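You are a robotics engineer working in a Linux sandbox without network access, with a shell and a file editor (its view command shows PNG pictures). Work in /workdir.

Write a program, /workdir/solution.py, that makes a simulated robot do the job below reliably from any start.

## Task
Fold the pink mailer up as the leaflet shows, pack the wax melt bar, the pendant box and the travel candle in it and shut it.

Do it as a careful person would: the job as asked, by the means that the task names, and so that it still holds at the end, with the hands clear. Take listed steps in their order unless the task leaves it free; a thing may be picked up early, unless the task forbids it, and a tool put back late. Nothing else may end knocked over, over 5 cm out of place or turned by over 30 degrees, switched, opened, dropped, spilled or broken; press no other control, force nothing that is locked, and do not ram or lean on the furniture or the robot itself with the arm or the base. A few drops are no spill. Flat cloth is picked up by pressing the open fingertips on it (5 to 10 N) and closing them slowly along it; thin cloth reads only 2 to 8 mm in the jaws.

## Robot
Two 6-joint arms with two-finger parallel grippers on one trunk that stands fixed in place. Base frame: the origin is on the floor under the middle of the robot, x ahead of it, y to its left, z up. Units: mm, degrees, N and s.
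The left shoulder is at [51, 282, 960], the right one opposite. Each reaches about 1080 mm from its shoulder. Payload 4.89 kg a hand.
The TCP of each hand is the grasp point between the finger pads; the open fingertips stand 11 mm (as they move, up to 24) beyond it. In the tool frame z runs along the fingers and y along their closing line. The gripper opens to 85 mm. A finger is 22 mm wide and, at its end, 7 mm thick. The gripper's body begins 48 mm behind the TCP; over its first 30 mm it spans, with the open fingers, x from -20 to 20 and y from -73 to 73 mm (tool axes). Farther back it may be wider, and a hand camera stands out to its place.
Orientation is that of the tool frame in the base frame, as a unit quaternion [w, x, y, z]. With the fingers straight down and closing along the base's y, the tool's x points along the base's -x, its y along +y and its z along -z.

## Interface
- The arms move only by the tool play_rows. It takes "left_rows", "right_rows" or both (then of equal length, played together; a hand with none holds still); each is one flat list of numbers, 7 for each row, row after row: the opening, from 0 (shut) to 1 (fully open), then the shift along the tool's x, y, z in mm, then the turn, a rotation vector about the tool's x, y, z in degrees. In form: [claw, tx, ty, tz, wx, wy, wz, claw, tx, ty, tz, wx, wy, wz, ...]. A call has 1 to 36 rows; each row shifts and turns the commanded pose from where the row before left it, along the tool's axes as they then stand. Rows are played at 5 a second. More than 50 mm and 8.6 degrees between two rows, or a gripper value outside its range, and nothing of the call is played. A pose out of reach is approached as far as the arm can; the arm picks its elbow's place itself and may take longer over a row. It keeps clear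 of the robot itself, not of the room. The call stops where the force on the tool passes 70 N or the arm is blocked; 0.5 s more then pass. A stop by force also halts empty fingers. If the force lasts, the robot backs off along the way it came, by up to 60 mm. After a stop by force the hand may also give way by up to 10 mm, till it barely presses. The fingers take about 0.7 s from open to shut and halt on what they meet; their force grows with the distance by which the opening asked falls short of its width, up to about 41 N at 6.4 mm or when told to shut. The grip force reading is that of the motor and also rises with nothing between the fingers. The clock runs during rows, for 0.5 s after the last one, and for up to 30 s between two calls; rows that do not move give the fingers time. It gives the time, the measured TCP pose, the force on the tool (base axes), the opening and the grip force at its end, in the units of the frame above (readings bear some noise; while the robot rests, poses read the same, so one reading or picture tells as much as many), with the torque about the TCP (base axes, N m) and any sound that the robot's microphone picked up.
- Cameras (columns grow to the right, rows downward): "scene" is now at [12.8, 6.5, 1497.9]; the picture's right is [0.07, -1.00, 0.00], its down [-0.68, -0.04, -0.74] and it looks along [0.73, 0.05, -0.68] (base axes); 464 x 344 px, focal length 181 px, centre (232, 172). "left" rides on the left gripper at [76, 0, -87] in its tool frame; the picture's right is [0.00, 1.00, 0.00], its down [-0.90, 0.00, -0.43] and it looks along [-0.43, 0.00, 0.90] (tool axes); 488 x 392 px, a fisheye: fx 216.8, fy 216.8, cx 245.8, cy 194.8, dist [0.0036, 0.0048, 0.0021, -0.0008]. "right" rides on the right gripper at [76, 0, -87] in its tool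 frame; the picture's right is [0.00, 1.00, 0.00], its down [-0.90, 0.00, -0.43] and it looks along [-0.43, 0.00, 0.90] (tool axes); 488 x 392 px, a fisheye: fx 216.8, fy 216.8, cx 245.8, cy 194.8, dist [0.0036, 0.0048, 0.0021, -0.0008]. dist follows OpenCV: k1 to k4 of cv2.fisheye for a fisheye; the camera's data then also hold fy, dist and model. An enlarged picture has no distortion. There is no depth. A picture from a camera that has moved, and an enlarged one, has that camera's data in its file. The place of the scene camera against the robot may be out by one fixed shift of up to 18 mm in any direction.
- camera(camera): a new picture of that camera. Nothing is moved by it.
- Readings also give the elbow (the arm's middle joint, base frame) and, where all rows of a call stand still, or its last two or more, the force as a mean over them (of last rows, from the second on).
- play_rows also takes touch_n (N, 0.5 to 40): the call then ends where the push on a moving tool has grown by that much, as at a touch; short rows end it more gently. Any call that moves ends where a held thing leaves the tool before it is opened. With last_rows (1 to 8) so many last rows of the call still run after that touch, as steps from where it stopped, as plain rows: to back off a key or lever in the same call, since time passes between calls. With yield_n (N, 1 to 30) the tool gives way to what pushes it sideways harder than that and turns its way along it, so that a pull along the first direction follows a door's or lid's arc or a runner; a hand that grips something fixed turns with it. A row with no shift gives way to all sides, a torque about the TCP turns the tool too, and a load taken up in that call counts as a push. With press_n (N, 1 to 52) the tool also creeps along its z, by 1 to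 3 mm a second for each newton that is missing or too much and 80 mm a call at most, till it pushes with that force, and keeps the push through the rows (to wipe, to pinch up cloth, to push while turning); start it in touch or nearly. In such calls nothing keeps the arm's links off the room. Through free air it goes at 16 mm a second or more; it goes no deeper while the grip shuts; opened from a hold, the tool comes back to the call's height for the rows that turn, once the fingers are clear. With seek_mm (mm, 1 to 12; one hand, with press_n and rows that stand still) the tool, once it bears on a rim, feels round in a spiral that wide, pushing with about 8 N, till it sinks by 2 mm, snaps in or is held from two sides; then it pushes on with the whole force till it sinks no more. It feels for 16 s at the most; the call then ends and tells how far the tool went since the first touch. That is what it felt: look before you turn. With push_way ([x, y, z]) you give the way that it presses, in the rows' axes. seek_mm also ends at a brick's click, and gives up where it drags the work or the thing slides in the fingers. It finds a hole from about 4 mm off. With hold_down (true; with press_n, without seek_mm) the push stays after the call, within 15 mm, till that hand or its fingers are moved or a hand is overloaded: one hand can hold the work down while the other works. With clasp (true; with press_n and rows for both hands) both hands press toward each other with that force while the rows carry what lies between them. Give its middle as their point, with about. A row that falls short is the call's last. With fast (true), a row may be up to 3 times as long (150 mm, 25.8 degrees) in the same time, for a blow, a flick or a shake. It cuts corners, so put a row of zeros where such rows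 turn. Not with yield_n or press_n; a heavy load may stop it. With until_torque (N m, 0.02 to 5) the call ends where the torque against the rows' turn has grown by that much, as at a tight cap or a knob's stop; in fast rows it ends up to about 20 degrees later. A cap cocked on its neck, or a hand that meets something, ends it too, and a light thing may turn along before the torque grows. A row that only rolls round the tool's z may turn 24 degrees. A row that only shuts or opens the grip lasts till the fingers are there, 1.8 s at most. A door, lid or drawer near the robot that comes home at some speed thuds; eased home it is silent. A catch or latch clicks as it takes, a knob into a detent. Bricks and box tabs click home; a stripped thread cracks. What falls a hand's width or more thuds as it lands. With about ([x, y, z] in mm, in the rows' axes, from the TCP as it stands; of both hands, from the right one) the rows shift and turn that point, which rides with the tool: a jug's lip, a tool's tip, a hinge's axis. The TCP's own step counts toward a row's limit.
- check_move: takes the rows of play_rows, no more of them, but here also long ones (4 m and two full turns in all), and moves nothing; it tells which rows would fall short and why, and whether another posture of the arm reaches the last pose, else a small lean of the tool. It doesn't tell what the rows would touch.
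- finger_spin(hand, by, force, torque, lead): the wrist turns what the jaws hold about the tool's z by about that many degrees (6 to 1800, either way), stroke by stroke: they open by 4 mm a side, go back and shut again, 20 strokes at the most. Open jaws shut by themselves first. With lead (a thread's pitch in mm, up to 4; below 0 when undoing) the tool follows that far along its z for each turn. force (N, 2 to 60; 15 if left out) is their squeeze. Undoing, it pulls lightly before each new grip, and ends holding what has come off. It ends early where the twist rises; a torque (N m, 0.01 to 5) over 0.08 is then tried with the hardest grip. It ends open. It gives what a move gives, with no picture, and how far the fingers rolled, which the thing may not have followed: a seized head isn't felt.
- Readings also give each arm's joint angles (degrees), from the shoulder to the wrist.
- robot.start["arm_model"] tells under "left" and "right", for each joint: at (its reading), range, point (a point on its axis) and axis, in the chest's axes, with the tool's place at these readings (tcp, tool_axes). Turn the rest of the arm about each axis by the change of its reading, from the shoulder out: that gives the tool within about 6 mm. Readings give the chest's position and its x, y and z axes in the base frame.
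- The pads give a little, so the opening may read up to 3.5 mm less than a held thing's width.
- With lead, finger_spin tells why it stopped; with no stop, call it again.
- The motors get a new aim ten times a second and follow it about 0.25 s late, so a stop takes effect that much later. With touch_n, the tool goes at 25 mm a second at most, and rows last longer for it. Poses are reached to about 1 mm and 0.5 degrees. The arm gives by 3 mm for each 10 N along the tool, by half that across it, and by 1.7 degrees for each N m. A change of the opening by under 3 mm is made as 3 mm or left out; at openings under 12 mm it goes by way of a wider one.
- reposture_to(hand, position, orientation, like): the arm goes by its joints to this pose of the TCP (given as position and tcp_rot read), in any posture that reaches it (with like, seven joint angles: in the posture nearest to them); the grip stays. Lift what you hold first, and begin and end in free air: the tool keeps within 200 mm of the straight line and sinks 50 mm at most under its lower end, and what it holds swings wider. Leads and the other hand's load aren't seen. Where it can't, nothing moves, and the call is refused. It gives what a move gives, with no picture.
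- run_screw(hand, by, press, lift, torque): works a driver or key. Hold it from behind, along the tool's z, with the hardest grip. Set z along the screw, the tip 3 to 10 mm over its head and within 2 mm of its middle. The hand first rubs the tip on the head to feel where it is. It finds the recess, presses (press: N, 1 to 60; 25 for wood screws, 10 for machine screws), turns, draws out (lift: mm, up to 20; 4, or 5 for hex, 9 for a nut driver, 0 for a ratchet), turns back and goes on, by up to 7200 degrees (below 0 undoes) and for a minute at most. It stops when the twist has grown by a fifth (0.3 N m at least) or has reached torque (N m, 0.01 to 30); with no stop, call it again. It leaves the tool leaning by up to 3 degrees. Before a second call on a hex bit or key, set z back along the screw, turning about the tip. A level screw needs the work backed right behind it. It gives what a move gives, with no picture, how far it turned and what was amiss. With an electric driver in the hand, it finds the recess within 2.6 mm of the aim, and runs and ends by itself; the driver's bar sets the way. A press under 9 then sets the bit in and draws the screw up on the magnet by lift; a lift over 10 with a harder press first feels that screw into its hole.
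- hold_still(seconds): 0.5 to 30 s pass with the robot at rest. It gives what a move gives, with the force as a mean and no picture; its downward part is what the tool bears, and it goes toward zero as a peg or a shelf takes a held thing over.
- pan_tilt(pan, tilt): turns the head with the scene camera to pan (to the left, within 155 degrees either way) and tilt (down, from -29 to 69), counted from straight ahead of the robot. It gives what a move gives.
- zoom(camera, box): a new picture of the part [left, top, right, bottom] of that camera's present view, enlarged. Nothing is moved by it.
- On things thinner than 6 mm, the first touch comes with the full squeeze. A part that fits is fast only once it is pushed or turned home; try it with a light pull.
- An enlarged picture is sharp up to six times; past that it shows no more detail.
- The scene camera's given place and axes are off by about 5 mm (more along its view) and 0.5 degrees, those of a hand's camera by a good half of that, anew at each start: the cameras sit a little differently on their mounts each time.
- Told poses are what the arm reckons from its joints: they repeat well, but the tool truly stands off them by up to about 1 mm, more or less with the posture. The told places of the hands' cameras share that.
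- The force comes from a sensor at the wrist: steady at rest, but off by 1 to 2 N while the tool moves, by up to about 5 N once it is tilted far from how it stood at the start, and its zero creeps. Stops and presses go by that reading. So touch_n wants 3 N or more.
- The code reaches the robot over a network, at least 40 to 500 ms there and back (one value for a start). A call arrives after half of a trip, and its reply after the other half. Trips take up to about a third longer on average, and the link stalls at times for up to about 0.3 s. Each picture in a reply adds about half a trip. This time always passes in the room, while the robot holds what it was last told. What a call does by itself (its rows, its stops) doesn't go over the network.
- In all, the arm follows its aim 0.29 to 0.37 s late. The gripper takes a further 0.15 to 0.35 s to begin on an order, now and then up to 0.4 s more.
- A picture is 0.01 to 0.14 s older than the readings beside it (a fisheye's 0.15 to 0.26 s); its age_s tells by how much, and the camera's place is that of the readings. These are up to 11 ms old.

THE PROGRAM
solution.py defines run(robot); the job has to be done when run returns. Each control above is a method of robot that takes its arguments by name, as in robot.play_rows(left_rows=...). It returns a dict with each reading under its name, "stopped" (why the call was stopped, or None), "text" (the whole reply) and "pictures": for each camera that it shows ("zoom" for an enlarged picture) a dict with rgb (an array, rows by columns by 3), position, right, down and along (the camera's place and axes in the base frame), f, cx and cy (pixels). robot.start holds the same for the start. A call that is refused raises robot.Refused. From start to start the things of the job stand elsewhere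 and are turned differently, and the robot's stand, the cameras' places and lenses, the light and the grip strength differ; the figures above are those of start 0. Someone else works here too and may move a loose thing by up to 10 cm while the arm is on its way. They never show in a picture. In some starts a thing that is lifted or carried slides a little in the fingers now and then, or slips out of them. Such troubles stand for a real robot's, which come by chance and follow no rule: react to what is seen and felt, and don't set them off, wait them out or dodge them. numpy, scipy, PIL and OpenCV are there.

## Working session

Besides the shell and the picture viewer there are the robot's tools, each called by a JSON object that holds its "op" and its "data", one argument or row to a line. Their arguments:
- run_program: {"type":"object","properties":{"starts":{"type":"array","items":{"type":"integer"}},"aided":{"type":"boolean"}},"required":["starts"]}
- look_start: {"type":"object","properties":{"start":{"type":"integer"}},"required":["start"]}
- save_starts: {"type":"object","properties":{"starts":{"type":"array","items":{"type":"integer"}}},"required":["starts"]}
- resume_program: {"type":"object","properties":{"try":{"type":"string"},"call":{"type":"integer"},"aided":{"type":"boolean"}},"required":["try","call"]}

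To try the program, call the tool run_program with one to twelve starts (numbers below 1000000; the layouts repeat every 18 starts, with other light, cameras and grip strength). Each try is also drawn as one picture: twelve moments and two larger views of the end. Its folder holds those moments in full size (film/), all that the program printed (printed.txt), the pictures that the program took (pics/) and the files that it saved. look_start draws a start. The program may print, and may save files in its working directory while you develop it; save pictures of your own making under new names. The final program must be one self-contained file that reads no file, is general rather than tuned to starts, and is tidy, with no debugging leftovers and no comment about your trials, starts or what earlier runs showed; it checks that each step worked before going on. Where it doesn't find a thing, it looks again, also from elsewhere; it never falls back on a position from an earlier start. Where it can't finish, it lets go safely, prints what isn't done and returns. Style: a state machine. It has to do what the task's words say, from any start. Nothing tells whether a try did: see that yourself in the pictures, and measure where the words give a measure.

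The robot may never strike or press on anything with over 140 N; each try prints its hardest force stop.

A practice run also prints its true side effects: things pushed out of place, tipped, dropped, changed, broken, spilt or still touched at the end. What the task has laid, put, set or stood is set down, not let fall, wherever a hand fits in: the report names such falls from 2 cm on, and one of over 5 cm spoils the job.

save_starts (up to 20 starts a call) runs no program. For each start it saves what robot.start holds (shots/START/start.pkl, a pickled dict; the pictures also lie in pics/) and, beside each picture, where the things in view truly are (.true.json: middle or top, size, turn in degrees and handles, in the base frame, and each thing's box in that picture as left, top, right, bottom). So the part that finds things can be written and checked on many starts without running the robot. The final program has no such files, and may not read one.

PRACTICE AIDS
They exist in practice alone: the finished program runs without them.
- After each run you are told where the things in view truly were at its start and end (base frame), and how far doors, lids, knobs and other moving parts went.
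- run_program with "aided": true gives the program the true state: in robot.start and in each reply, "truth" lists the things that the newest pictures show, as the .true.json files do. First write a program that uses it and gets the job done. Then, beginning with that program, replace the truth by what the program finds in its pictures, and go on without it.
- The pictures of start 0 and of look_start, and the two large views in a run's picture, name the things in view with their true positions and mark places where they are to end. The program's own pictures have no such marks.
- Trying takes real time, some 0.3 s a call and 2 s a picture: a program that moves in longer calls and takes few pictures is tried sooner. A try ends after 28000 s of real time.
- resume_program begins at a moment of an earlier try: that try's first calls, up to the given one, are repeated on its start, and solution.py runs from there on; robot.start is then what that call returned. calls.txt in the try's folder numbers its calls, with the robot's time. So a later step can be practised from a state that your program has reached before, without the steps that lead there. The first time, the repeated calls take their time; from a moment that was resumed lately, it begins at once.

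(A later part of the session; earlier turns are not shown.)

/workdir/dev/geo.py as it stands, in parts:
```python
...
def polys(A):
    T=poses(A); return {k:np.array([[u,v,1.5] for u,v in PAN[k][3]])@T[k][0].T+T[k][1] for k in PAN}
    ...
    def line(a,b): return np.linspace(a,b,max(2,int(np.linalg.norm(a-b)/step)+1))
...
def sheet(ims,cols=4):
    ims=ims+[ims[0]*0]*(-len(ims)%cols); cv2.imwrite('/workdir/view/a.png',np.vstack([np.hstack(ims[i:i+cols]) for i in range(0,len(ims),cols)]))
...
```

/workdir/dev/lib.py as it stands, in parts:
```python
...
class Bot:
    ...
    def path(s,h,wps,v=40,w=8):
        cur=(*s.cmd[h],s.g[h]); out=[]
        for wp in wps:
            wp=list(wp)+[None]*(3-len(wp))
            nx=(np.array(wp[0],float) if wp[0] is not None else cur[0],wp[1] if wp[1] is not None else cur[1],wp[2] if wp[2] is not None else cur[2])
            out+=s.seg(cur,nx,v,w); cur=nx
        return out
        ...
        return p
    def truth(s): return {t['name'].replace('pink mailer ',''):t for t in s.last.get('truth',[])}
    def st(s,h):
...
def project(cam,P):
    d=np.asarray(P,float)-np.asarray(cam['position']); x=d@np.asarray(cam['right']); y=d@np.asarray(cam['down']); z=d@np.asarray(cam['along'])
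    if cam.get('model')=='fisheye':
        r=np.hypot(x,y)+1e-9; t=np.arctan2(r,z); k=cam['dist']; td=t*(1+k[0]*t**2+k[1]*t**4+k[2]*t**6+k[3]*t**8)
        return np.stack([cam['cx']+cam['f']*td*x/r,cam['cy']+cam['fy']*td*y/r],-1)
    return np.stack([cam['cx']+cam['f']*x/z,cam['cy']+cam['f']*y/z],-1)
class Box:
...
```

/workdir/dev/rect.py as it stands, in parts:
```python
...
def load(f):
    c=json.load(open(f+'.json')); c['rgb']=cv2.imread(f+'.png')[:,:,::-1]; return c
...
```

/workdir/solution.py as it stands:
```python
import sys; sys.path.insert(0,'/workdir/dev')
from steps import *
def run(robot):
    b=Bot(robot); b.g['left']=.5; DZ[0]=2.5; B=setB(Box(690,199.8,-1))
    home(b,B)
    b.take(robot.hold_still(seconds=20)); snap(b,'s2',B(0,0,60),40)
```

```bash
cd /workdir; for d in runs/0{17,18,19,20,21,22,23,24,33,34,35,36}*; do echo $d $(stat -c '%y' $d/solution.py | cut -c12-19) $(stat -c '%y' $d/printed.txt | cut -c12-19) $(head -1 $d/calls.txt | cut -c1-80) $(tail -1 $d/calls.txt); done; cat runs/034*/printed.txt | tail -40; ls runs/035*/pics | head -30
```

```text
runs/017_start0 14:37:35 14:38:52 1 2.4 s play_rows 19 41.4 s play_rows
runs/018_start0 14:40:41 14:43:32 1 2.4 s play_rows 34 87.8 s camera
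runs/019_start1 14:51:02 14:53:48 1 2.7 s play_rows 32 100.0 s play_rows
runs/019_start18 14:51:02 14:53:20 1 2.4 s play_rows 28 86.5 s play_rows
runs/019_start2 14:51:01 14:53:18 1 2.4 s play_rows 28 83.7 s play_rows
runs/020_start0 14:57:00 15:02:28 1 2.4 s play_rows 52 159.7 s zoom
runs/021_start18 15:03:54 15:09:39 1 2.4 s play_rows 59 256.2 s hold_still
runs/022_start0 15:16:51 15:22:56 1 2.4 s play_rows 60 179.4 s zoom
runs/023_start0 15:24:13 15:27:01 1 2.4 s play_rows 80 225.3 s camera
runs/024_start0 15:29:04 15:42:23 1 2.4 s play_rows 128 357.7 s zoom
runs/033_start0 16:33:55 16:35:18 1 2.4 s play_rows 120 344.0 s hold_still
runs/034_start0 16:39:01 16:50:19 1 2.4 s play_rows 120 349.1 s zoom
runs/035_start0 16:56:00 17:12:29 1 2.4 s play_rows 174 518.6 s zoom
runs/036_start0 17:18:07 17:24:23 1 2.4 s play_rows 174 518.4 s zoom
RFE 156 [ 1.1 -1.9  0.3] RFE=157 B=87 F=89
 rest LFE=91 RFE=93 LBE=95 RBE=93 F=89 B=87 LO=0 RO=0 LT=0 LW=0 RW=0 @[619.0, 200.0, 743.0] -91.0 t1
calls 51
40 [ 0.5 -2.3 -1.4] RO=28 RT=8 RI=7 RFE=93 B=87 F=88
80 [-0.3 -3.6 -0.6] RO=68 RT=7 RI=6 RFE=93 RBE=93 B=87 F=88 RW=0
110 [ 0.9 -3.8 -1.5] RO=90 RT=8 RI=7 RFE=93 RBE=93 B=87 F=89 RW=0
140 [ 0.  -3.7  0.3] RO=90 RT=33 RI=13 RFE=93 RBE=93 F=88 RW=0
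open [ 0.9 -2.1  1.3] RO=90 RT=38 RI=11 RFE=93 RBE=93 F=89 RW=0
180 [ 0.2 -1.2  1.2] RO=88 RT=78 RI=11 RFE=93 RBE=93 B=87 F=89 RW=0
205 [ 0.1 -2.1  1.5] RO=90 RT=99 RI=12 RFE=93 RBE=93 B=87 F=89 RW=0
225 [ 0.5 -0.5  1.7] RO=90 RT=99 RI=33 RFE=93 RBE=93 B=87 F=89 RW=0
28 [-0.4 -0.4  3.3] RO=90.1 RT=98.2 RI=62.3 RFE=92.3 RBE=91.1 B=86.7 F=88.9 RW=0.0
0 9.2 [-0.4 -1.5  6.8] RO=90.2 RT=70.8 RI=109.3 RFE=89.8 RBE=89.8 B=86.7 F=89.5 RW=0.0
let go RO=89.7 RT=78.9 RI=100.4 RFE=89.5 RBE=89.5 B=86.7 F=88.5 RW=0.0
   >> 67 heard: click, click
over RO=89.7 RT=80.3 RI=99.0 RFE=89.5 RBE=89.5 F=88.8 RW=0.0
r tip[  0.8 -88.4  73.2] F[-8.3 -3.2 21.4] RO=90.4 RT=90.2 RI=90.1 RFE=90.0 RBE=90.0 F=89.4 RW=0.0
  SHORT right [-0.8 -1.6 -3.9] 0.4 clock: 288.5 left_position: [564.9, 259.1, 802.1] left_tcp_rot: [0.15, 0.695, 0.686, -0.155] left_contact_force: [-0.1, -1.1, 0.0] left_torque: [0.11, 0.02, 0.0] left_finger_gap: 3.0 left_grip_force: 35.6 left_joint angles: [-8.6, 23.3, 0.0, 121.7, 1
LFE=91 RFE=90 LBE=95 RBE=90 F=89 LO=0 RO=90 RT=89 RI=90 lid=-13 RW=0 @[618.0, 200.0, 742.0] -91.0 t1
calls 69
swap [ 1.9 -0.9  0. ] [-1.6 -1.1  0. ] 3.0
LFE=91 RFE=90 RBE=90 F=89 B=88 RO=90 RT=89 RI=90 lid=-13 LW=0 RW=0 @[617.0, 199.0, 742.0] -91.0 t1
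40 [-1.2 -0.4 -1.7] LO=29 LT=8 LI=7 LFE=91 B=88 F=89
80 [-0.6  0.1 -0.3] LO=68 LT=7 LI=6 LFE=91 F=89 LW=0
110 [-0.3  0.7 -0.3] LO=90 LT=8 LI=6 LFE=91 F=89 LW=0
140 [-0.2  1.7  0.7] LO=90 LT=31 LI=13 LFE=91 F=89 LW=0
open [ 0.3 -0.3  2.1] LO=90 LT=36 LI=11 LFE=91 LBE=95 F=89 LW=0
180 [ 0.  -0.8  2.7] LO=89 LT=76 LI=12 LFE=91 LBE=95 F=89 LW=0
205 [ 0.8 -0.6  1.8] LO=90 LT=98 LI=11 LFE=91 LBE=95 F=89
225 [ 0.3 -0.6  2.5] LO=90 LT=99 LI=32 LFE=91 LBE=95 F=89
28 [ 0.5 -2.6  3.1] LO=90.3 LT=99.0 LI=60.9 LFE=90.7 LBE=92.8 F=89.4
0 9.2 [-0.3 -1.3 10.6] LO=90.0 LT=73.1 LI=107.1 LFE=89.5 LBE=89.5 F=89.6
let go LO=89.7 LT=78.9 LI=100.4 LFE=89.5 LBE=89.5 F=89.5
  SHORT left [-0.6 -0.7 -3.9] 0.5 clock: 343.0 left_position: [614.8, 288.6, 849.9] left_tcp_rot: [0.09, 0.009, 0.996, 0.003] left_contact_force: [0.4, 0.6, 0.3] left_torque: [-0.11, 0.09, 0.0] left_finger_gap: 25.9 left_grip_force: 0.1 left_joint angles: [-0.2, 20.3, 0.0, 117.1, 147
over LO=89.7 LT=79.6 LI=99.7 LFE=89.5 LBE=89.5 F=89.4 LW=0.0
   >> 92 heard: click, click
l tip[ 1.1 89.5 72. ] F[-6.3  0.2 19.6] LO=89.7 LT=88.8 LI=91.5 LFE=89.5 LBE=89.5 F=89.6 LW=0.0
LFE=90 RFE=90 RBE=90 F=90 LO=90 RO=90 LT=89 RT=89 LI=91 RI=90 LW=0 @[618.0, 199.0, 743.0] -91.0 t1
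calls 93 [618.  199.8 740. ] -1.0 [np.float64(2.512634220191626)]
s2 LFE=90 RFE=90 RBE=90 F=90 LO=90 RO=90 LT=89 RT=89 LI=91 RI=90 LW=0 @[618.0, 199.0, 743.0] -91.0 t1
200_zoom.json
200_zoom.png
206_zoom.json
206_zoom.png
218_zoom.json
218_zoom.png
```

```bash
cd /workdir; cat runs/035*/solution.py; cat runs/035*/printed.txt; cat runs/034*/solution.py; cat runs/024*/solution.py; cat runs/024*/printed.txt | head -30
```

```text
import sys; sys.path.insert(0,'/workdir/dev')
from steps import *
def run(robot):
    b=Bot(robot); b.g['right']=0; DZ[0]=2.5; B=setB(Box(690,199.8,-1))
    b.go('right',wallgrip(B,-1),v=8); print(angles(b))
    rimhold(b,B,1); b.go('right',wallgrip(B,-1,g=.3)); b.go('right',wallgrip(B,-1,g=.3,back=110),v=15); print('calls',b.n)
    wing(b,B,-1); rimhold(b,B,-1); letgo(b,B,1); wing(b,B,1); print('calls',b.n)
    tuck(b,B); print('calls',b.n); shut(b,B)
    b.take(robot.hold_still(seconds=20)); snap(b,'s2',B(0,0,60),40)
LFE=90 RFE=90 RBE=90 F=90 B=89 LO=90 RO=90 LT=89 RT=89 LI=91 RI=90 @[690.0, 200.0, 743.0] -91.0 t1
rim l tip[-14.2  99.   67.7] F[-4.2 -1.3 19.3]  @[690.0, 198.0, 743.0] -91.0 t1
calls 6
RW 45 [ 1.9 -3.6 -0.7] RW=26  @[690.0, 199.0, 744.0] -92.0 t1
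RW 100 [ 0.8 -5.1 -0.3] RW=98  @[690.0, 199.0, 745.0] -92.0 t2
RW 160 [-1.2 -2.6 -0.5] RW=159 lid=-15  @[690.0, 199.0, 743.0] -92.0 t1
RW=158 lid=-15
 rest RW=94 B=89 lid=-15
rim r tip[-14.6 -97.   70. ] F[-4.3 -1.9 19.9]  @[691.0, 199.0, 741.0] -91.0 t0
  stopped: stopped in row 3 (left hand): the held thing left the tool; the commanded pose is now the measured one
LW 45 [ 1.3  0.3 -0.3] LW=29  @[691.0, 199.0, 743.0] -91.0 t1
LW 100 [1.6 2.1 0.3] LW=99 lid=-8  @[691.0, 199.0, 743.0] -91.0 t1
LW 160 [-0.4  1.4  0.3] LW=157 lid=-15  @[691.0, 199.0, 742.0] -91.0 t0
LW=156 lid=-15
 rest LW=93 B=89 lid=-15
calls 28
tuck 3.0 [-0.7 -1.3 -0.3] T=0 lid=-15
60 [-0.6  0.6  2.9] T=57 lid=-16  @[692.0, 200.0, 742.0] -91.0 t0
118 [-0.6  1.8  4.1] T=116 lid=-23  @[692.0, 200.0, 741.0] -91.0 t0
 rest T=66 lid=-15 LW=93 RW=94
calls 37
5 [0.9 0.8 1.3] lid=2 T=89 LW=93 RW=94  @[692.0, 200.0, 741.0] -91.0 t0
25 [ 0.7 -1.5  3.4] lid=19 T=105 LW=93 RW=94  @[692.0, 200.0, 741.0] -91.0 t0
45 [-1.3  0.3  4.5] lid=40 T=112 LW=93 RW=94  @[692.0, 200.0, 741.0] -91.0 t0
55 [0.3 1.6 3.4] lid=50 T=112 LW=93 RW=94  @[692.0, 200.0, 741.0] -91.0 t0
63 [-0.7  1.2  3.2] lid=58 T=113 LW=93 RW=94  @[692.0, 200.0, 741.0] -91.0 t0
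open [0.6 0.9 3.3] lid=58 T=69 LW=93 RW=94
75 [1.6 1.5 3.4] lid=70.8 T=68.7 LW=92.7 RW=93.7
85 [0.7 1.6 3.3] lid=81.2 T=68.6 LW=92.7 RW=93.7
90 [0.9 1.8 5.1] lid=84.1 T=62.3 LW=92.7 RW=93.7
93 [ 0.8  1.7 10. ] lid=85.8 T=56.3 LW=92.7 RW=93.7
96 [ 5.5  0.1 18.7] lid=86.0 T=55.0 LW=92.7 RW=93.7
  SHORT left [-2.1 -0.5 -4.8] 1.4 clock: 495.0 left_position: [629.9, 200.6, 806.2] left_tcp_rot: [0.188, 0.689, 0.676, 0.185] left_contact_force: [1.1, 2.0, 1.2] left_torque: [-0.2, 0.09, -0.05] left_finger_gap: 85.1 left_grip_force: 1.2 left_joint angles: [10.2, 32.2, 0.0, 122.8, 1
off lid=82.2 T=55.1 LW=92.7 RW=93.7
off lid=52.0 T=55.3 LW=92.7 RW=93.7
s2 RFE=90 RBE=90 F=91 B=91 RO=90 RT=89 RI=90 lid=52 LW=93 RW=94 T=55 @[692.0, 200.0, 741.0] -91.0 t0
import sys; sys.path.insert(0,'/workdir/dev')
from steps import *
def run(robot):
    b=Bot(robot); B=setB(boxtruth(b)); b.g['right']=.6; b.g['left']=0
    B=frontwall(b,B); print('calls',b.n)
    ear(b,B,1,1); ear(b,B,1,0); print('calls',b.n)
    swap(b,B,1); ear(b,B,-1,1); ear(b,B,-1,0); print('calls',b.n)
    side(b,B,-1); print('calls',b.n); swap(b,B,-1); side(b,B,1); print('calls',b.n,B.o,B.yaw,DZ); snap(b,'s2',B(0,0,60),40)
import sys; sys.path.insert(0,'/workdir/dev')
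from steps import *
def run(robot):
    b=Bot(robot); B=setB(boxtruth(b))
    b.go('left',at(B,15,0,100,ori(B),1))
    B=drag(b,Box(664,200,0))
    seesaw(b,B); backwall(b,B); print('calls',b.n)
    B=frontwall(b,B); print('calls',b.n)
    ear(b,B,1,1); ear(b,B,1,0); print('calls',b.n)
    swap(b,B,1); ear(b,B,-1,1); ear(b,B,-1,0); print('calls',b.n); snap(b,'s1',B(0,0,60),40)
    side(b,B,-1); print('calls',b.n); swap(b,B,-1); side(b,B,1); snap(b,'s2',B(0,0,60),40)
   >> 1 left joints allow a turn about the tool's z of: [180.0, -160.0]
   >> 2 left joints allow a turn about the tool's z of: [180.0, -160.0]
   >> 3 left joints allow a turn about the tool's z of: [180.0, -160.0]
   >> 4 left joints allow a turn about the tool's z of: [180.0, -160.0]
   >> 5 left joints allow a turn about the tool's z of: [180.0, -160.0]
   >> 6 left joints allow a turn about the tool's z of: [180.0, -160.0]
   >> 7 left joints allow a turn about the tool's z of: [180.0, -160.0]
   >> 8 left joints allow a turn about the tool's z of: [180.0, -160.0]
   >> 9 left joints allow a turn about the tool's z of: [180.0, -160.0]
dragged [664. 198. 740.] -1.0
   >> 10 left joints allow a turn about the tool's z of: [140.0, -210.0]
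   >> 11 right joints allow a turn about the tool's z of: [130.0, -210.0]
   >> 12 right joints allow a turn about the tool's z of: [130.0, -210.0]
seesaw LFE=0 RFE=0 LBE=0 F=-3 LO=0 RO=0 LT=0 RT=0 lid=-0 LW=0 T=0 @[662.0, 198.0, 755.0] -90.0 t13
   >> 13 left joints allow a turn about the tool's z of: [150.0, -200.0]
   >> 14 right joints allow a turn about the tool's z of: [130.0, -210.0]
   >> 15 right joints allow a turn about the tool's z of: [140.0, -210.0]
rest LFE=0 RFE=0 LBE=0 RBE=0 F=-2 B=-0 LO=-0 RO=0 lid=0 LW=0 T=0 @[662.0, 198.0, 754.0] -91.0 t12
   >> 16 right joints allow a turn about the tool's z of: [140.0, -210.0]
   >> 17 right joints allow a turn about the tool's z of: [140.0, -210.0]
r tip[-25.5   0.1  13.3] F[ 3.4 -5.6 23.7] LFE=0 RFE=0 LBE=0 F=0 B=14 LO=0 RO=0 LT=0 lid=9 LW=0 T=0 @[663.0, 198.0, 741.0] -91.0 t0
   >> 18 left joints allow a turn about the tool's z of: [100.0, -240.0]
   >> 19 left joints allow a turn about the tool's z of: [160.0, -180.0]
   >> 20 left joints allow a turn about the tool's z of: [160.0, -180.0]
162 [ 6.2 -2.7 16.6] B=153 LBE=-50 RBE=-50 lid=-20 T=0
   >> 21 left joints allow a turn about the tool's z of: [160.0, -180.0]
166 [ 4.4 -2.5 18.4] B=156 LBE=-60 RBE=-60 lid=-24 T=0
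   >> 22 left joints allow a turn about the tool's z of: [160.0, -180.0]
170 [ 3.4 -2.1 20.6] B=159 LBE=-70 RBE=-70 lid=-29 T=-0
held [ 3.1 -2.1 19.5] B=160 LBE=-74 RBE=-74 lid=-30 T=-0
```

```bash
cd /workdir; python3 - <<'E'
import cv2,numpy as np
ims=[cv2.imread(f'shots/{k}/pics/000_left.png') for k in (0,3,5,8,11,14)]
cv2.imwrite('view/a.png',np.vstack([np.hstack(ims[:3]),np.hstack(ims[3:])]))
E
ls runs/*/pics | grep -v json | grep -E "left|right|runs" | head -80
```

```text
runs/002_start1/pics:
000_left.png
000_right.png
runs/003_start0/pics:
000_left.png
000_right.png
runs/004_start0/pics:
000_left.png
000_right.png
002_left.png
004_left.png
008_right.png
011_right.png
runs/005_start0/pics:
000_left.png
000_right.png
runs/006_start0/pics:
000_left.png
000_right.png
runs/007_start0/pics:
000_left.png
000_right.png
004_right.png
007_right.png
011_right.png
runs/008_start0/pics:
000_left.png
000_right.png
runs/009_start0/pics:
016_right.png
019_right.png
022_right.png
024_right.png
027_right.png
029_right.png
runs/010_start0/pics:
016_left.png
018_left.png
runs/011_start0/pics:
007_left.png
runs/012_start0/pics:
000_left.png
000_right.png
016_left.png
021_left.png
runs/013_start0/pics:
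019_left.png
044_left.png
runs/014_start0/pics:
045_left.png
058_left.png
078_left.png
runs/015_start0/pics:
018_right.png
runs/016_start0/pics:
018_right.png
runs/017_start0/pics:
000_left.png
000_right.png
runs/018_start0/pics:
000_left.png
000_right.png
041_left.png
046_left.png
runs/019_start1/pics:
000_left.png
000_right.png
runs/019_start18/pics:
000_left.png
000_right.png
runs/019_start2/pics:
000_left.png
000_right.png
runs/020_start0/pics:
000_left.png
000_right.png
071_left.png
runs/021_start18/pics:
runs/022_start0/pics:
runs/023_start0/pics:
```

View /workdir/view/a.png

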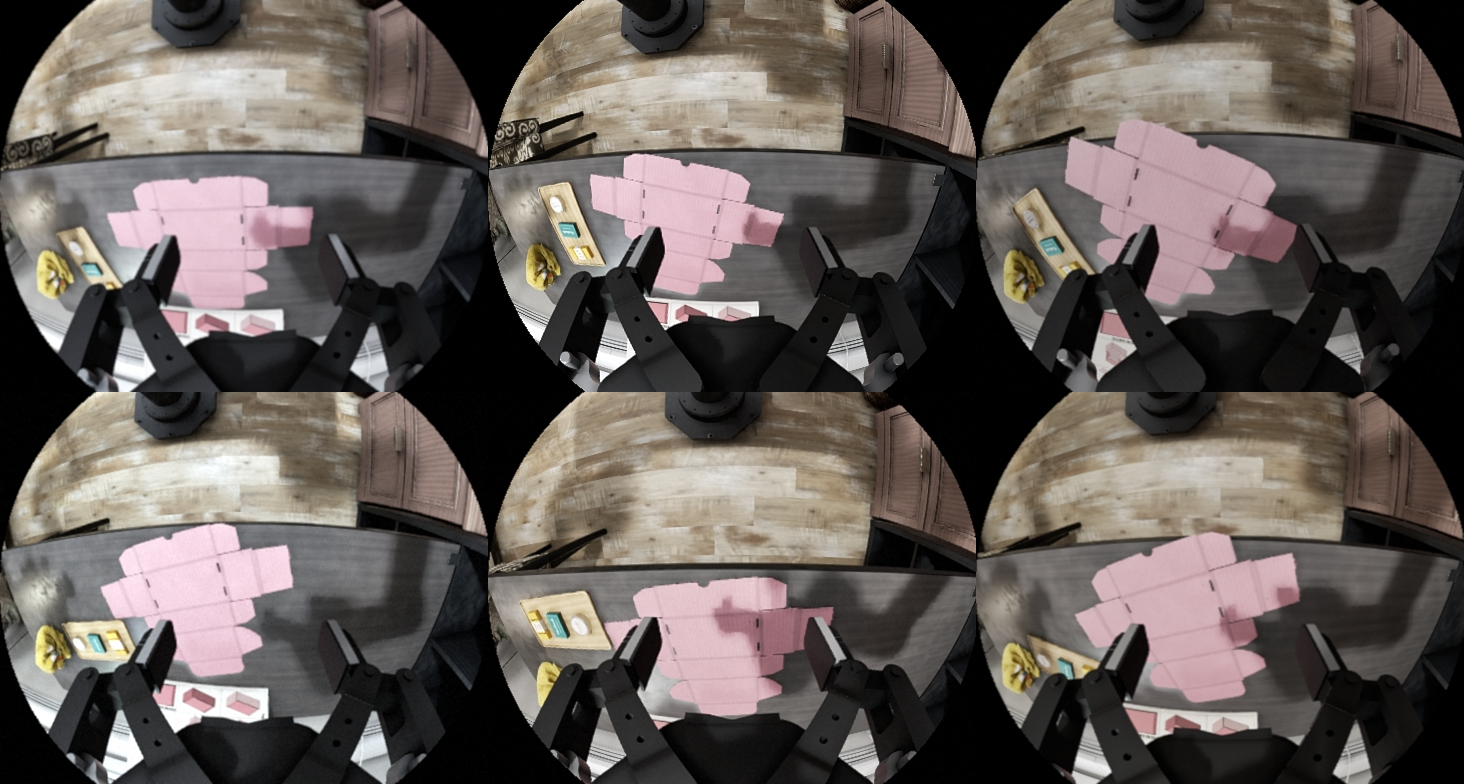

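```bash
cd /workdir; cat > dev/lay.py <<'E'
import sys; sys.path.insert(0,'/workdir/dev')
from geo import *; from rect import load; import json
ims=[]
for k in range(18):
    c=load(f'shots/{k}/pics/000_left'); T={}
    for n in('scene','left','right'):
        for t in json.load(open(f'shots/{k}/pics/000_{n}.true.json'))['things']: T[t['name']]=t
    X,Y=np.meshgrid(np.arange(1200,480,-2.5),np.arange(620,-420,-2.5),indexing='ij'); P=np.stack([X,Y,X*0+742],-1)
    px=project(c,P).astype(np.float32); im=cv2.remap(np.ascontiguousarray(c['rgb'][:,:,::-1]),px[...,0]-.5,px[...,1]-.5,cv2.INTER_LINEAR)
    q=lambda p:np.int32(np.c_[(620-p[:,1])/2.5,(1200-p[:,0])/2.5])
    G=Box(664,200,0)
    for P in polys({}).values(): cv2.polylines(im,[q(P@G.R.T+G.o)],True,(0,255,0),1)
    its=[T[n] for n in('wax melt bar','pendant box','travel candle')]; C=np.array([t['centre'] for t in its]); m=C.mean(0); a=np.radians(its[0]['yaw'])
    d=np.linalg.svd(C-m)[2][0]; e=np.array([-d[1],d[0],0]); cv2.polylines(im,[q(np.array([m+140*i*d+75*j*e for i,j in((1,1),(1,-1),(-1,-1),(-1,1))]))],True,(0,0,255),1)
    cv2.putText(im,str(k),(4,16),0,.6,(0,255,255),2); ims.append(im)
    b=T['pink mailer']; print(k,b['centre'],b['yaw']+90,[(t['centre'][:2],t['yaw']) for t in its],[n for n in T if not n.startswith('pink') and n not in('wax melt bar','pendant box','travel candle')])
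sheet(ims,4)
E
python3 dev/lay.py
```

```text
0 [772.0, 156.0, 741.0] 2.0 [([1012.0, -197.0], -73.0), ([929.0, -217.0], -80.0), ([847.0, -237.0], -70.0)] []
1 [778.0, 92.0, 741.0] 21.0 [([710.0, -276.0], 110.0), ([791.0, -251.0], 103.0), ([872.0, -225.0], 113.0)] ['order tray']
2 [756.0, 175.0, 741.0] -3.0 [([774.0, -315.0], -165.0), ([757.0, -232.0], -172.0), ([739.0, -149.0], -162.0)] ['order tray', 'yellow rainbow t-shirt']
3 [744.0, 253.0, 741.0] -13.0 [([892.0, -91.0], -81.0), ([807.0, -100.0], -88.0), ([723.0, -108.0], -78.0)] ['order tray']
4 [757.0, 226.0, 741.0] -16.0 [([864.0, -168.0], -90.0), ([779.0, -165.0], -97.0), ([694.0, -161.0], -87.0)] ['order tray']
5 [728.0, 232.0, 741.0] -23.0 [([922.0, -84.0], -66.0), ([843.0, -114.0], -73.0), ([763.0, -145.0], -63.0)] []
6 [789.0, 186.0, 741.0] -38.0 [([856.0, -139.0], -88.0), ([771.0, -138.0], -95.0), ([686.0, -137.0], -85.0)] ['order tray']
7 [735.0, 146.0, 741.0] 32.0 [([860.0, -179.0], -87.0), ([775.0, -178.0], -94.0), ([690.0, -177.0], -84.0)] ['order tray']
8 [742.0, 244.0, 741.0] 12.0 [([920.0, 6.0], 10.0), ([930.0, -78.0], 3.0), ([940.0, -163.0], 13.0)] []
9 [754.0, 175.0, 741.0] 5.0 [([932.0, -257.0], 169.0), ([953.0, -175.0], 162.0), ([974.0, -93.0], 172.0)] []
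10 [768.0, 226.0, 741.0] -33.0 [([986.0, -119.0], -78.0), ([902.0, -133.0], -85.0), ([819.0, -146.0], -75.0)] ['order tray']
11 [747.0, 59.0, 741.0] 5.0 [([742.0, -408.0], -170.0), ([732.0, -324.0], -177.0), ([723.0, -240.0], -167.0)] ['order tray']
12 [772.0, 235.0, 741.0] -11.0 [([784.0, -279.0], -159.0), ([759.0, -198.0], -166.0), ([733.0, -117.0], -156.0)] ['order tray']
13 [732.0, 306.0, 741.0] 14.0 [([725.0, -94.0], 15.0), ([742.0, -177.0], 8.0), ([760.0, -260.0], 18.0)] ['order tray']
14 [738.0, 163.0, 741.0] 17.0 [([963.0, -103.0], -11.0), ([943.0, -186.0], -18.0), ([923.0, -269.0], -8.0)] []
15 [773.0, 167.0, 741.0] 7.0 [([973.0, -240.0], -87.0), ([888.0, -240.0], -94.0), ([803.0, -239.0], -84.0)] ['order tray']
16 [768.0, 235.0, 741.0] -16.0 [([779.0, -254.0], -171.0), ([769.0, -169.0], -178.0), ([760.0, -85.0], -168.0)] ['order tray']
17 [733.0, 248.0, 741.0] 3.0 [([733.0, -96.0], 78.0), ([815.0, -119.0], 71.0), ([897.0, -141.0], 81.0)] []
```

View /workdir/view/a.png

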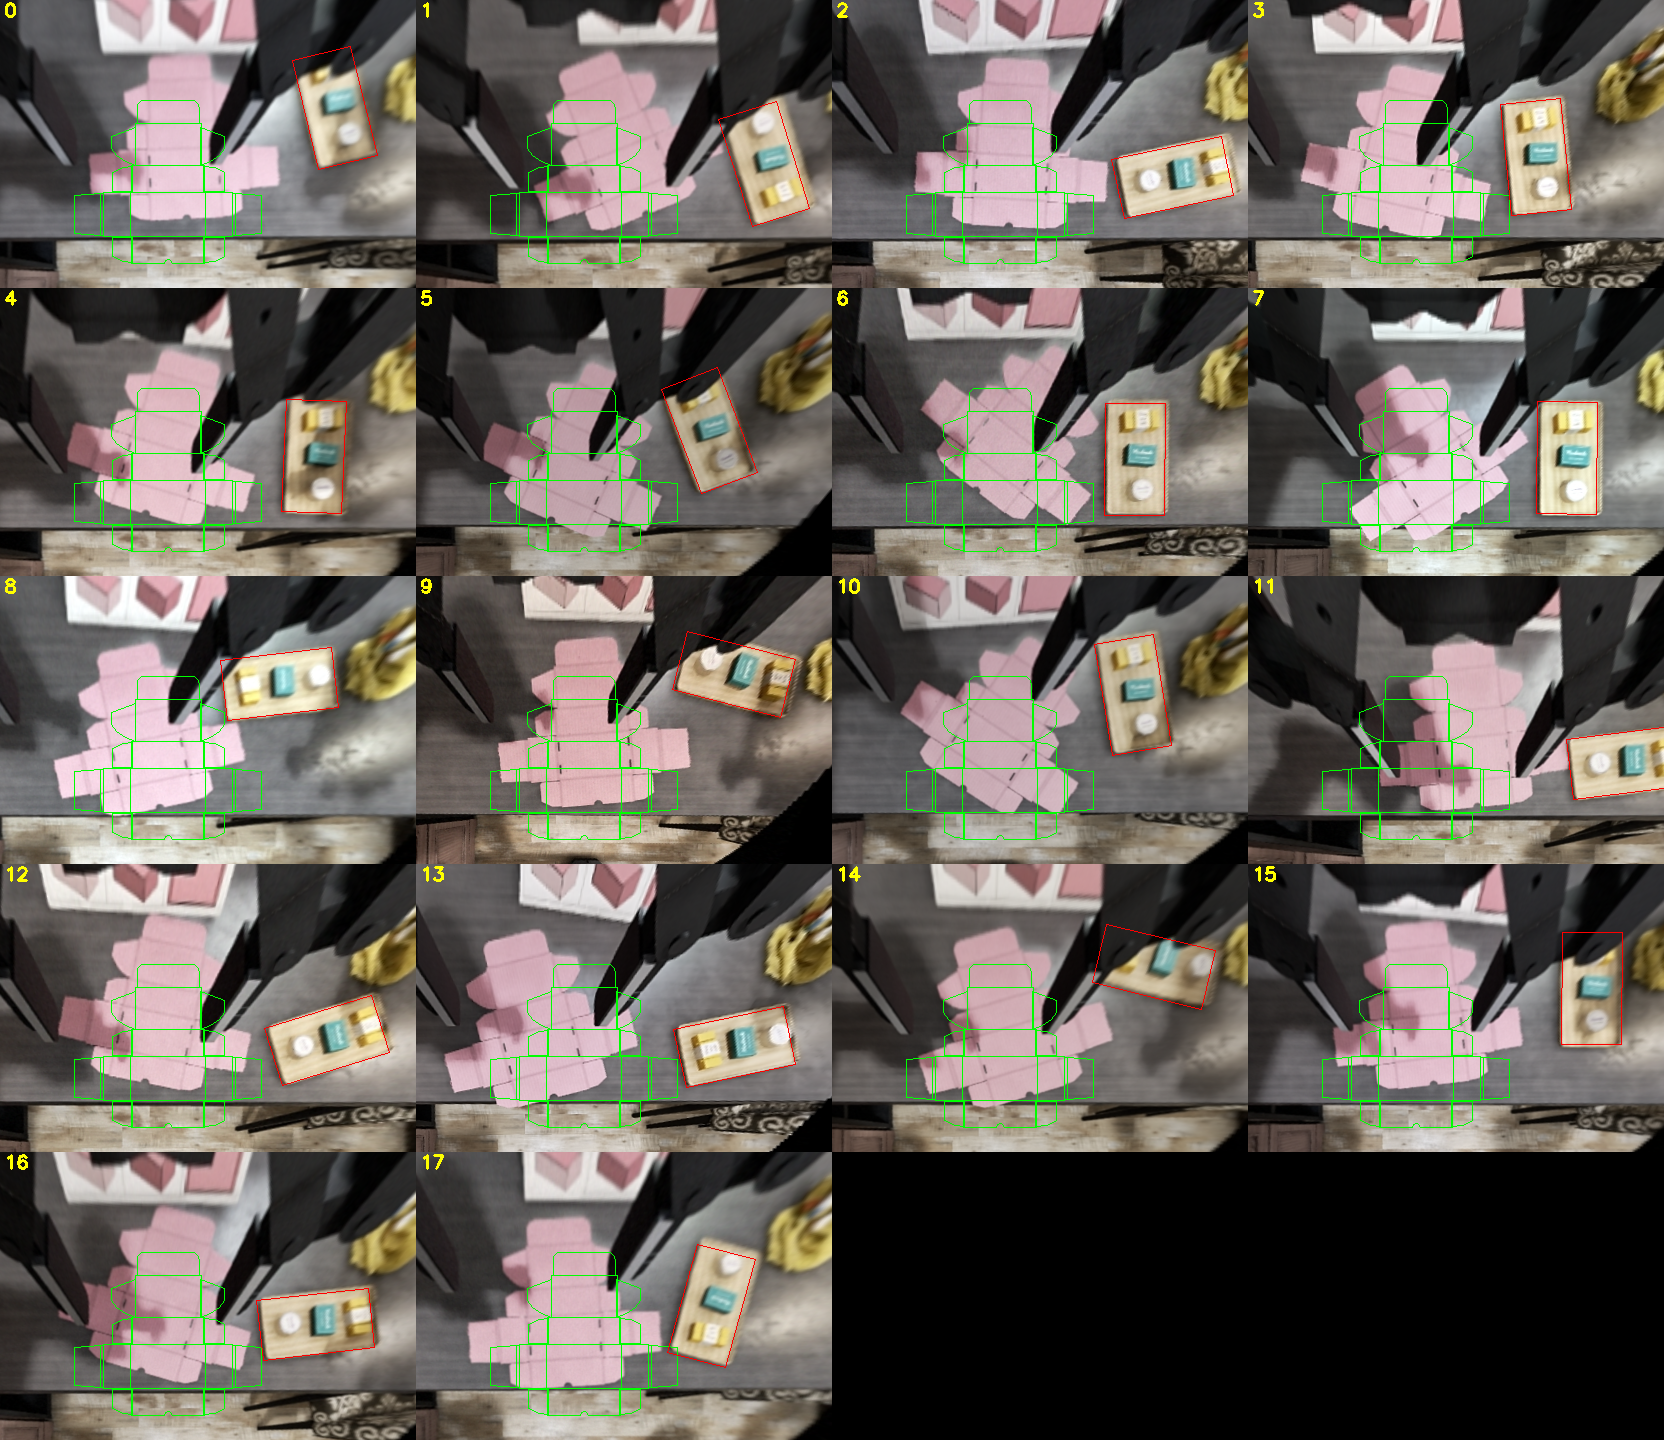

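```bash
cd /workdir; python3 - <<'E'
import sys; sys.path.insert(0,'dev')
from geo import *; from rect import load
ims=[cv2.resize(cv2.imread(f'shots/{k}/pics/000_scene.png'),None,fx=1.7,fy=1.7,interpolation=cv2.INTER_CUBIC) for k in (0,11,5,9)]
sheet(ims,2)
ims=[]
for k in range(18):
    c=load(f'shots/{k}/pics/000_left')
    X,Y=np.meshgrid(np.arange(1000,300,-4.),np.arange(1100,400,-4.),indexing='ij'); P=np.stack([X,Y,X*0+740],-1)
    px=project(c,P).astype(np.float32); im=cv2.remap(np.ascontiguousarray(c['rgb'][:,:,::-1]),px[...,0]-.5,px[...,1]-.5,cv2.INTER_LINEAR)
    im=np.uint8(255*(im/255)**.6)
    for y in range(500,1100,100): cv2.line(im,((1100-y)//4,0),((1100-y)//4,10),(0,255,0)); 
    cv2.putText(im,str(k),(4,26),0,.6,(0,255,255),2); ims.append(im)
cv2.imwrite('view/b.png',np.vstack([np.hstack(ims[i:i+6]) for i in (0,6,12)]))
E
```

```text
(no output)
```

View /workdir/view/a.png

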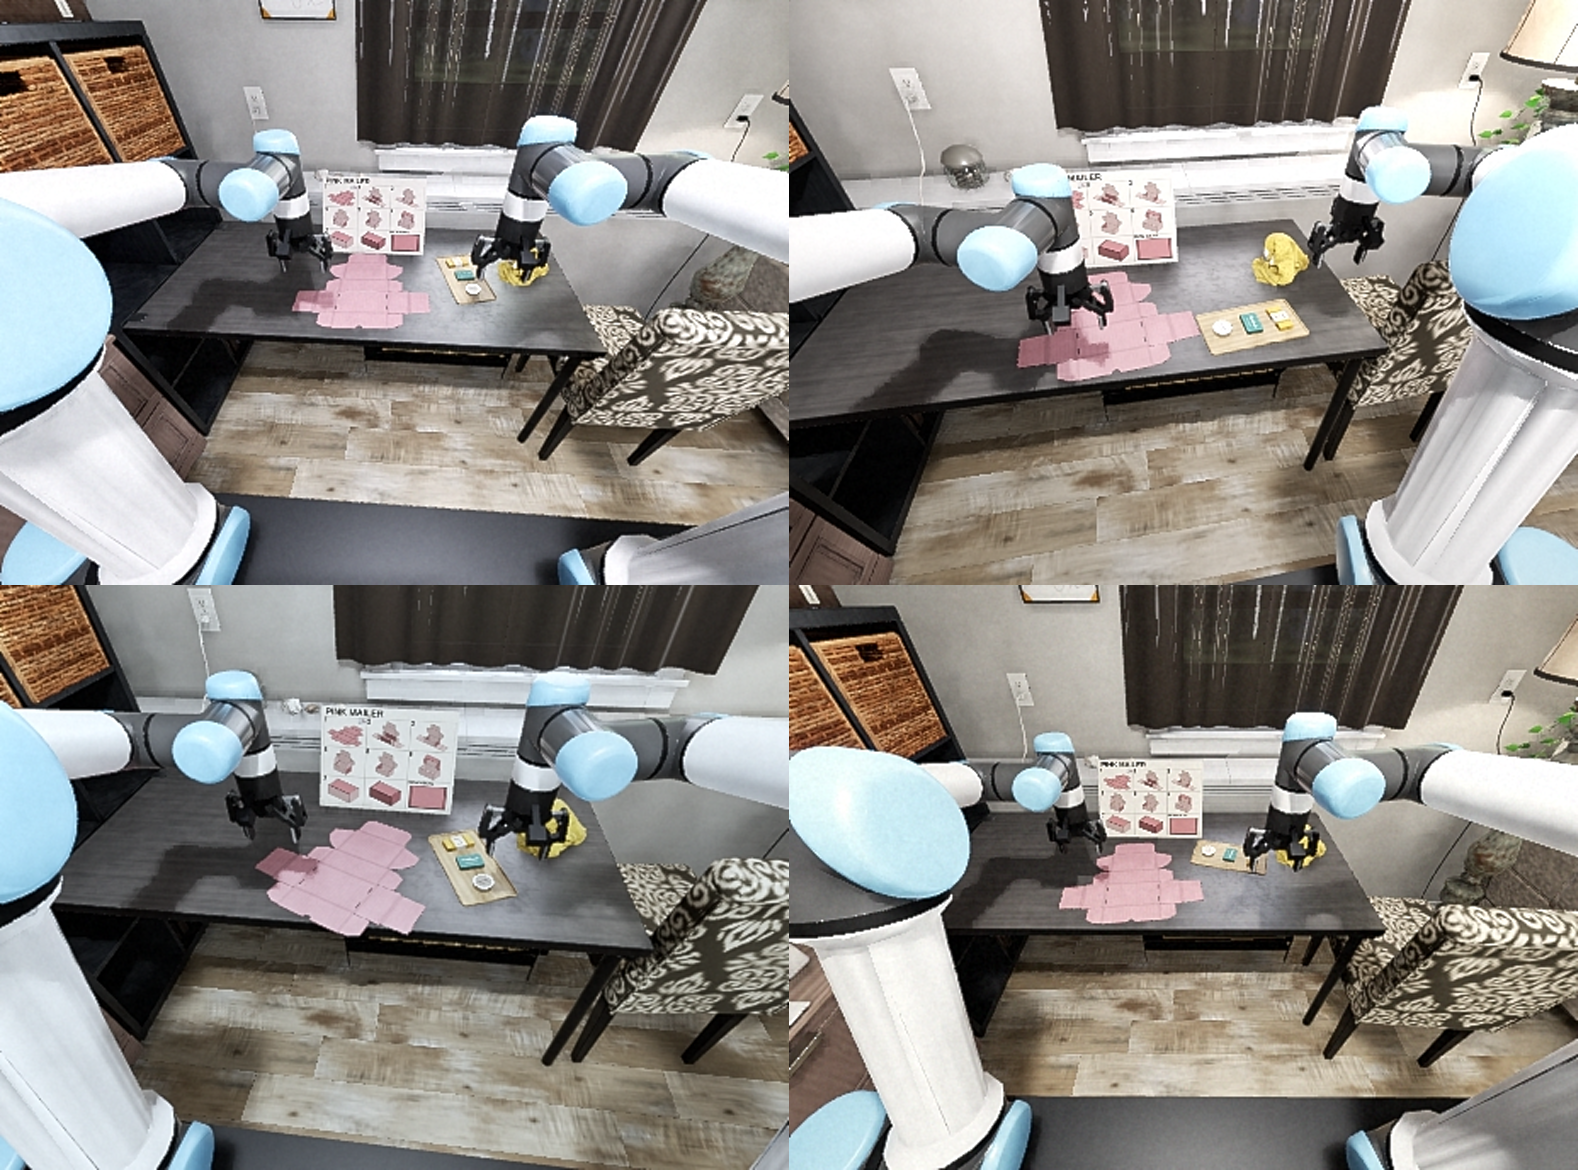

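View /workdir/view/b.png

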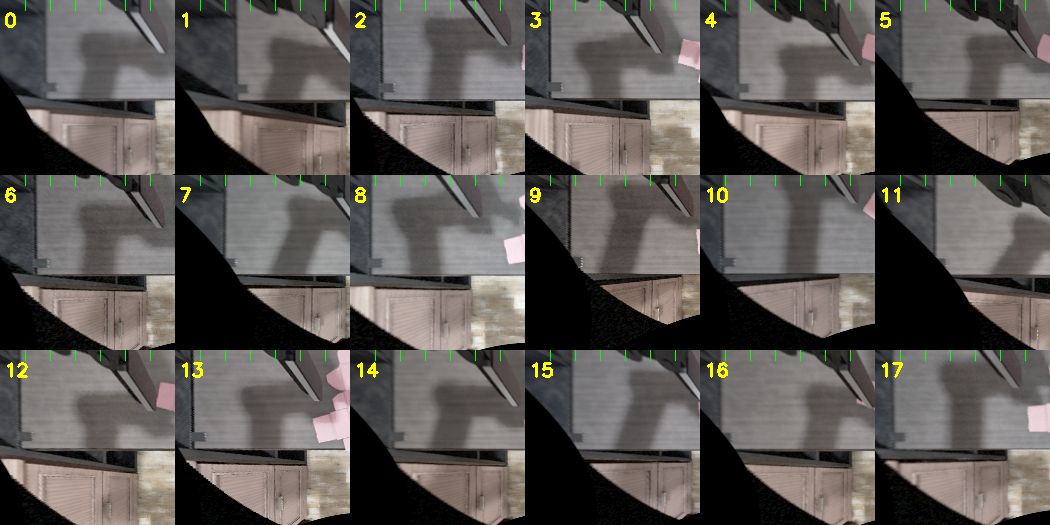

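```bash
cd /workdir
python3 - <<'E'
import sys; sys.path.insert(0,'dev')
from geo import *; from rect import load; import json
ims=[]
for k in range(18):
    c=load(f'shots/{k}/pics/000_right'); T={}
    for n in('scene','left','right'):
        for t in json.load(open(f'shots/{k}/pics/000_{n}.true.json'))['things']: T[t['name']]=t
    m=np.array(T['pendant box']['centre'])
    X,Y=np.meshgrid(m[0]+np.arange(150,-150,-1.2),m[1]+np.arange(150,-150,-1.2),indexing='ij'); P=np.stack([X,Y,X*0+760],-1)
    px=project(c,P).astype(np.float32); im=cv2.remap(np.ascontiguousarray(c['rgb'][:,:,::-1]),px[...,0]-.5,px[...,1]-.5,cv2.INTER_CUBIC)
    cv2.putText(im,str(k),(4,16),0,.6,(0,255,255),2); ims.append(im)
sheet(ims,6)
E
```

```text
(no output)
```

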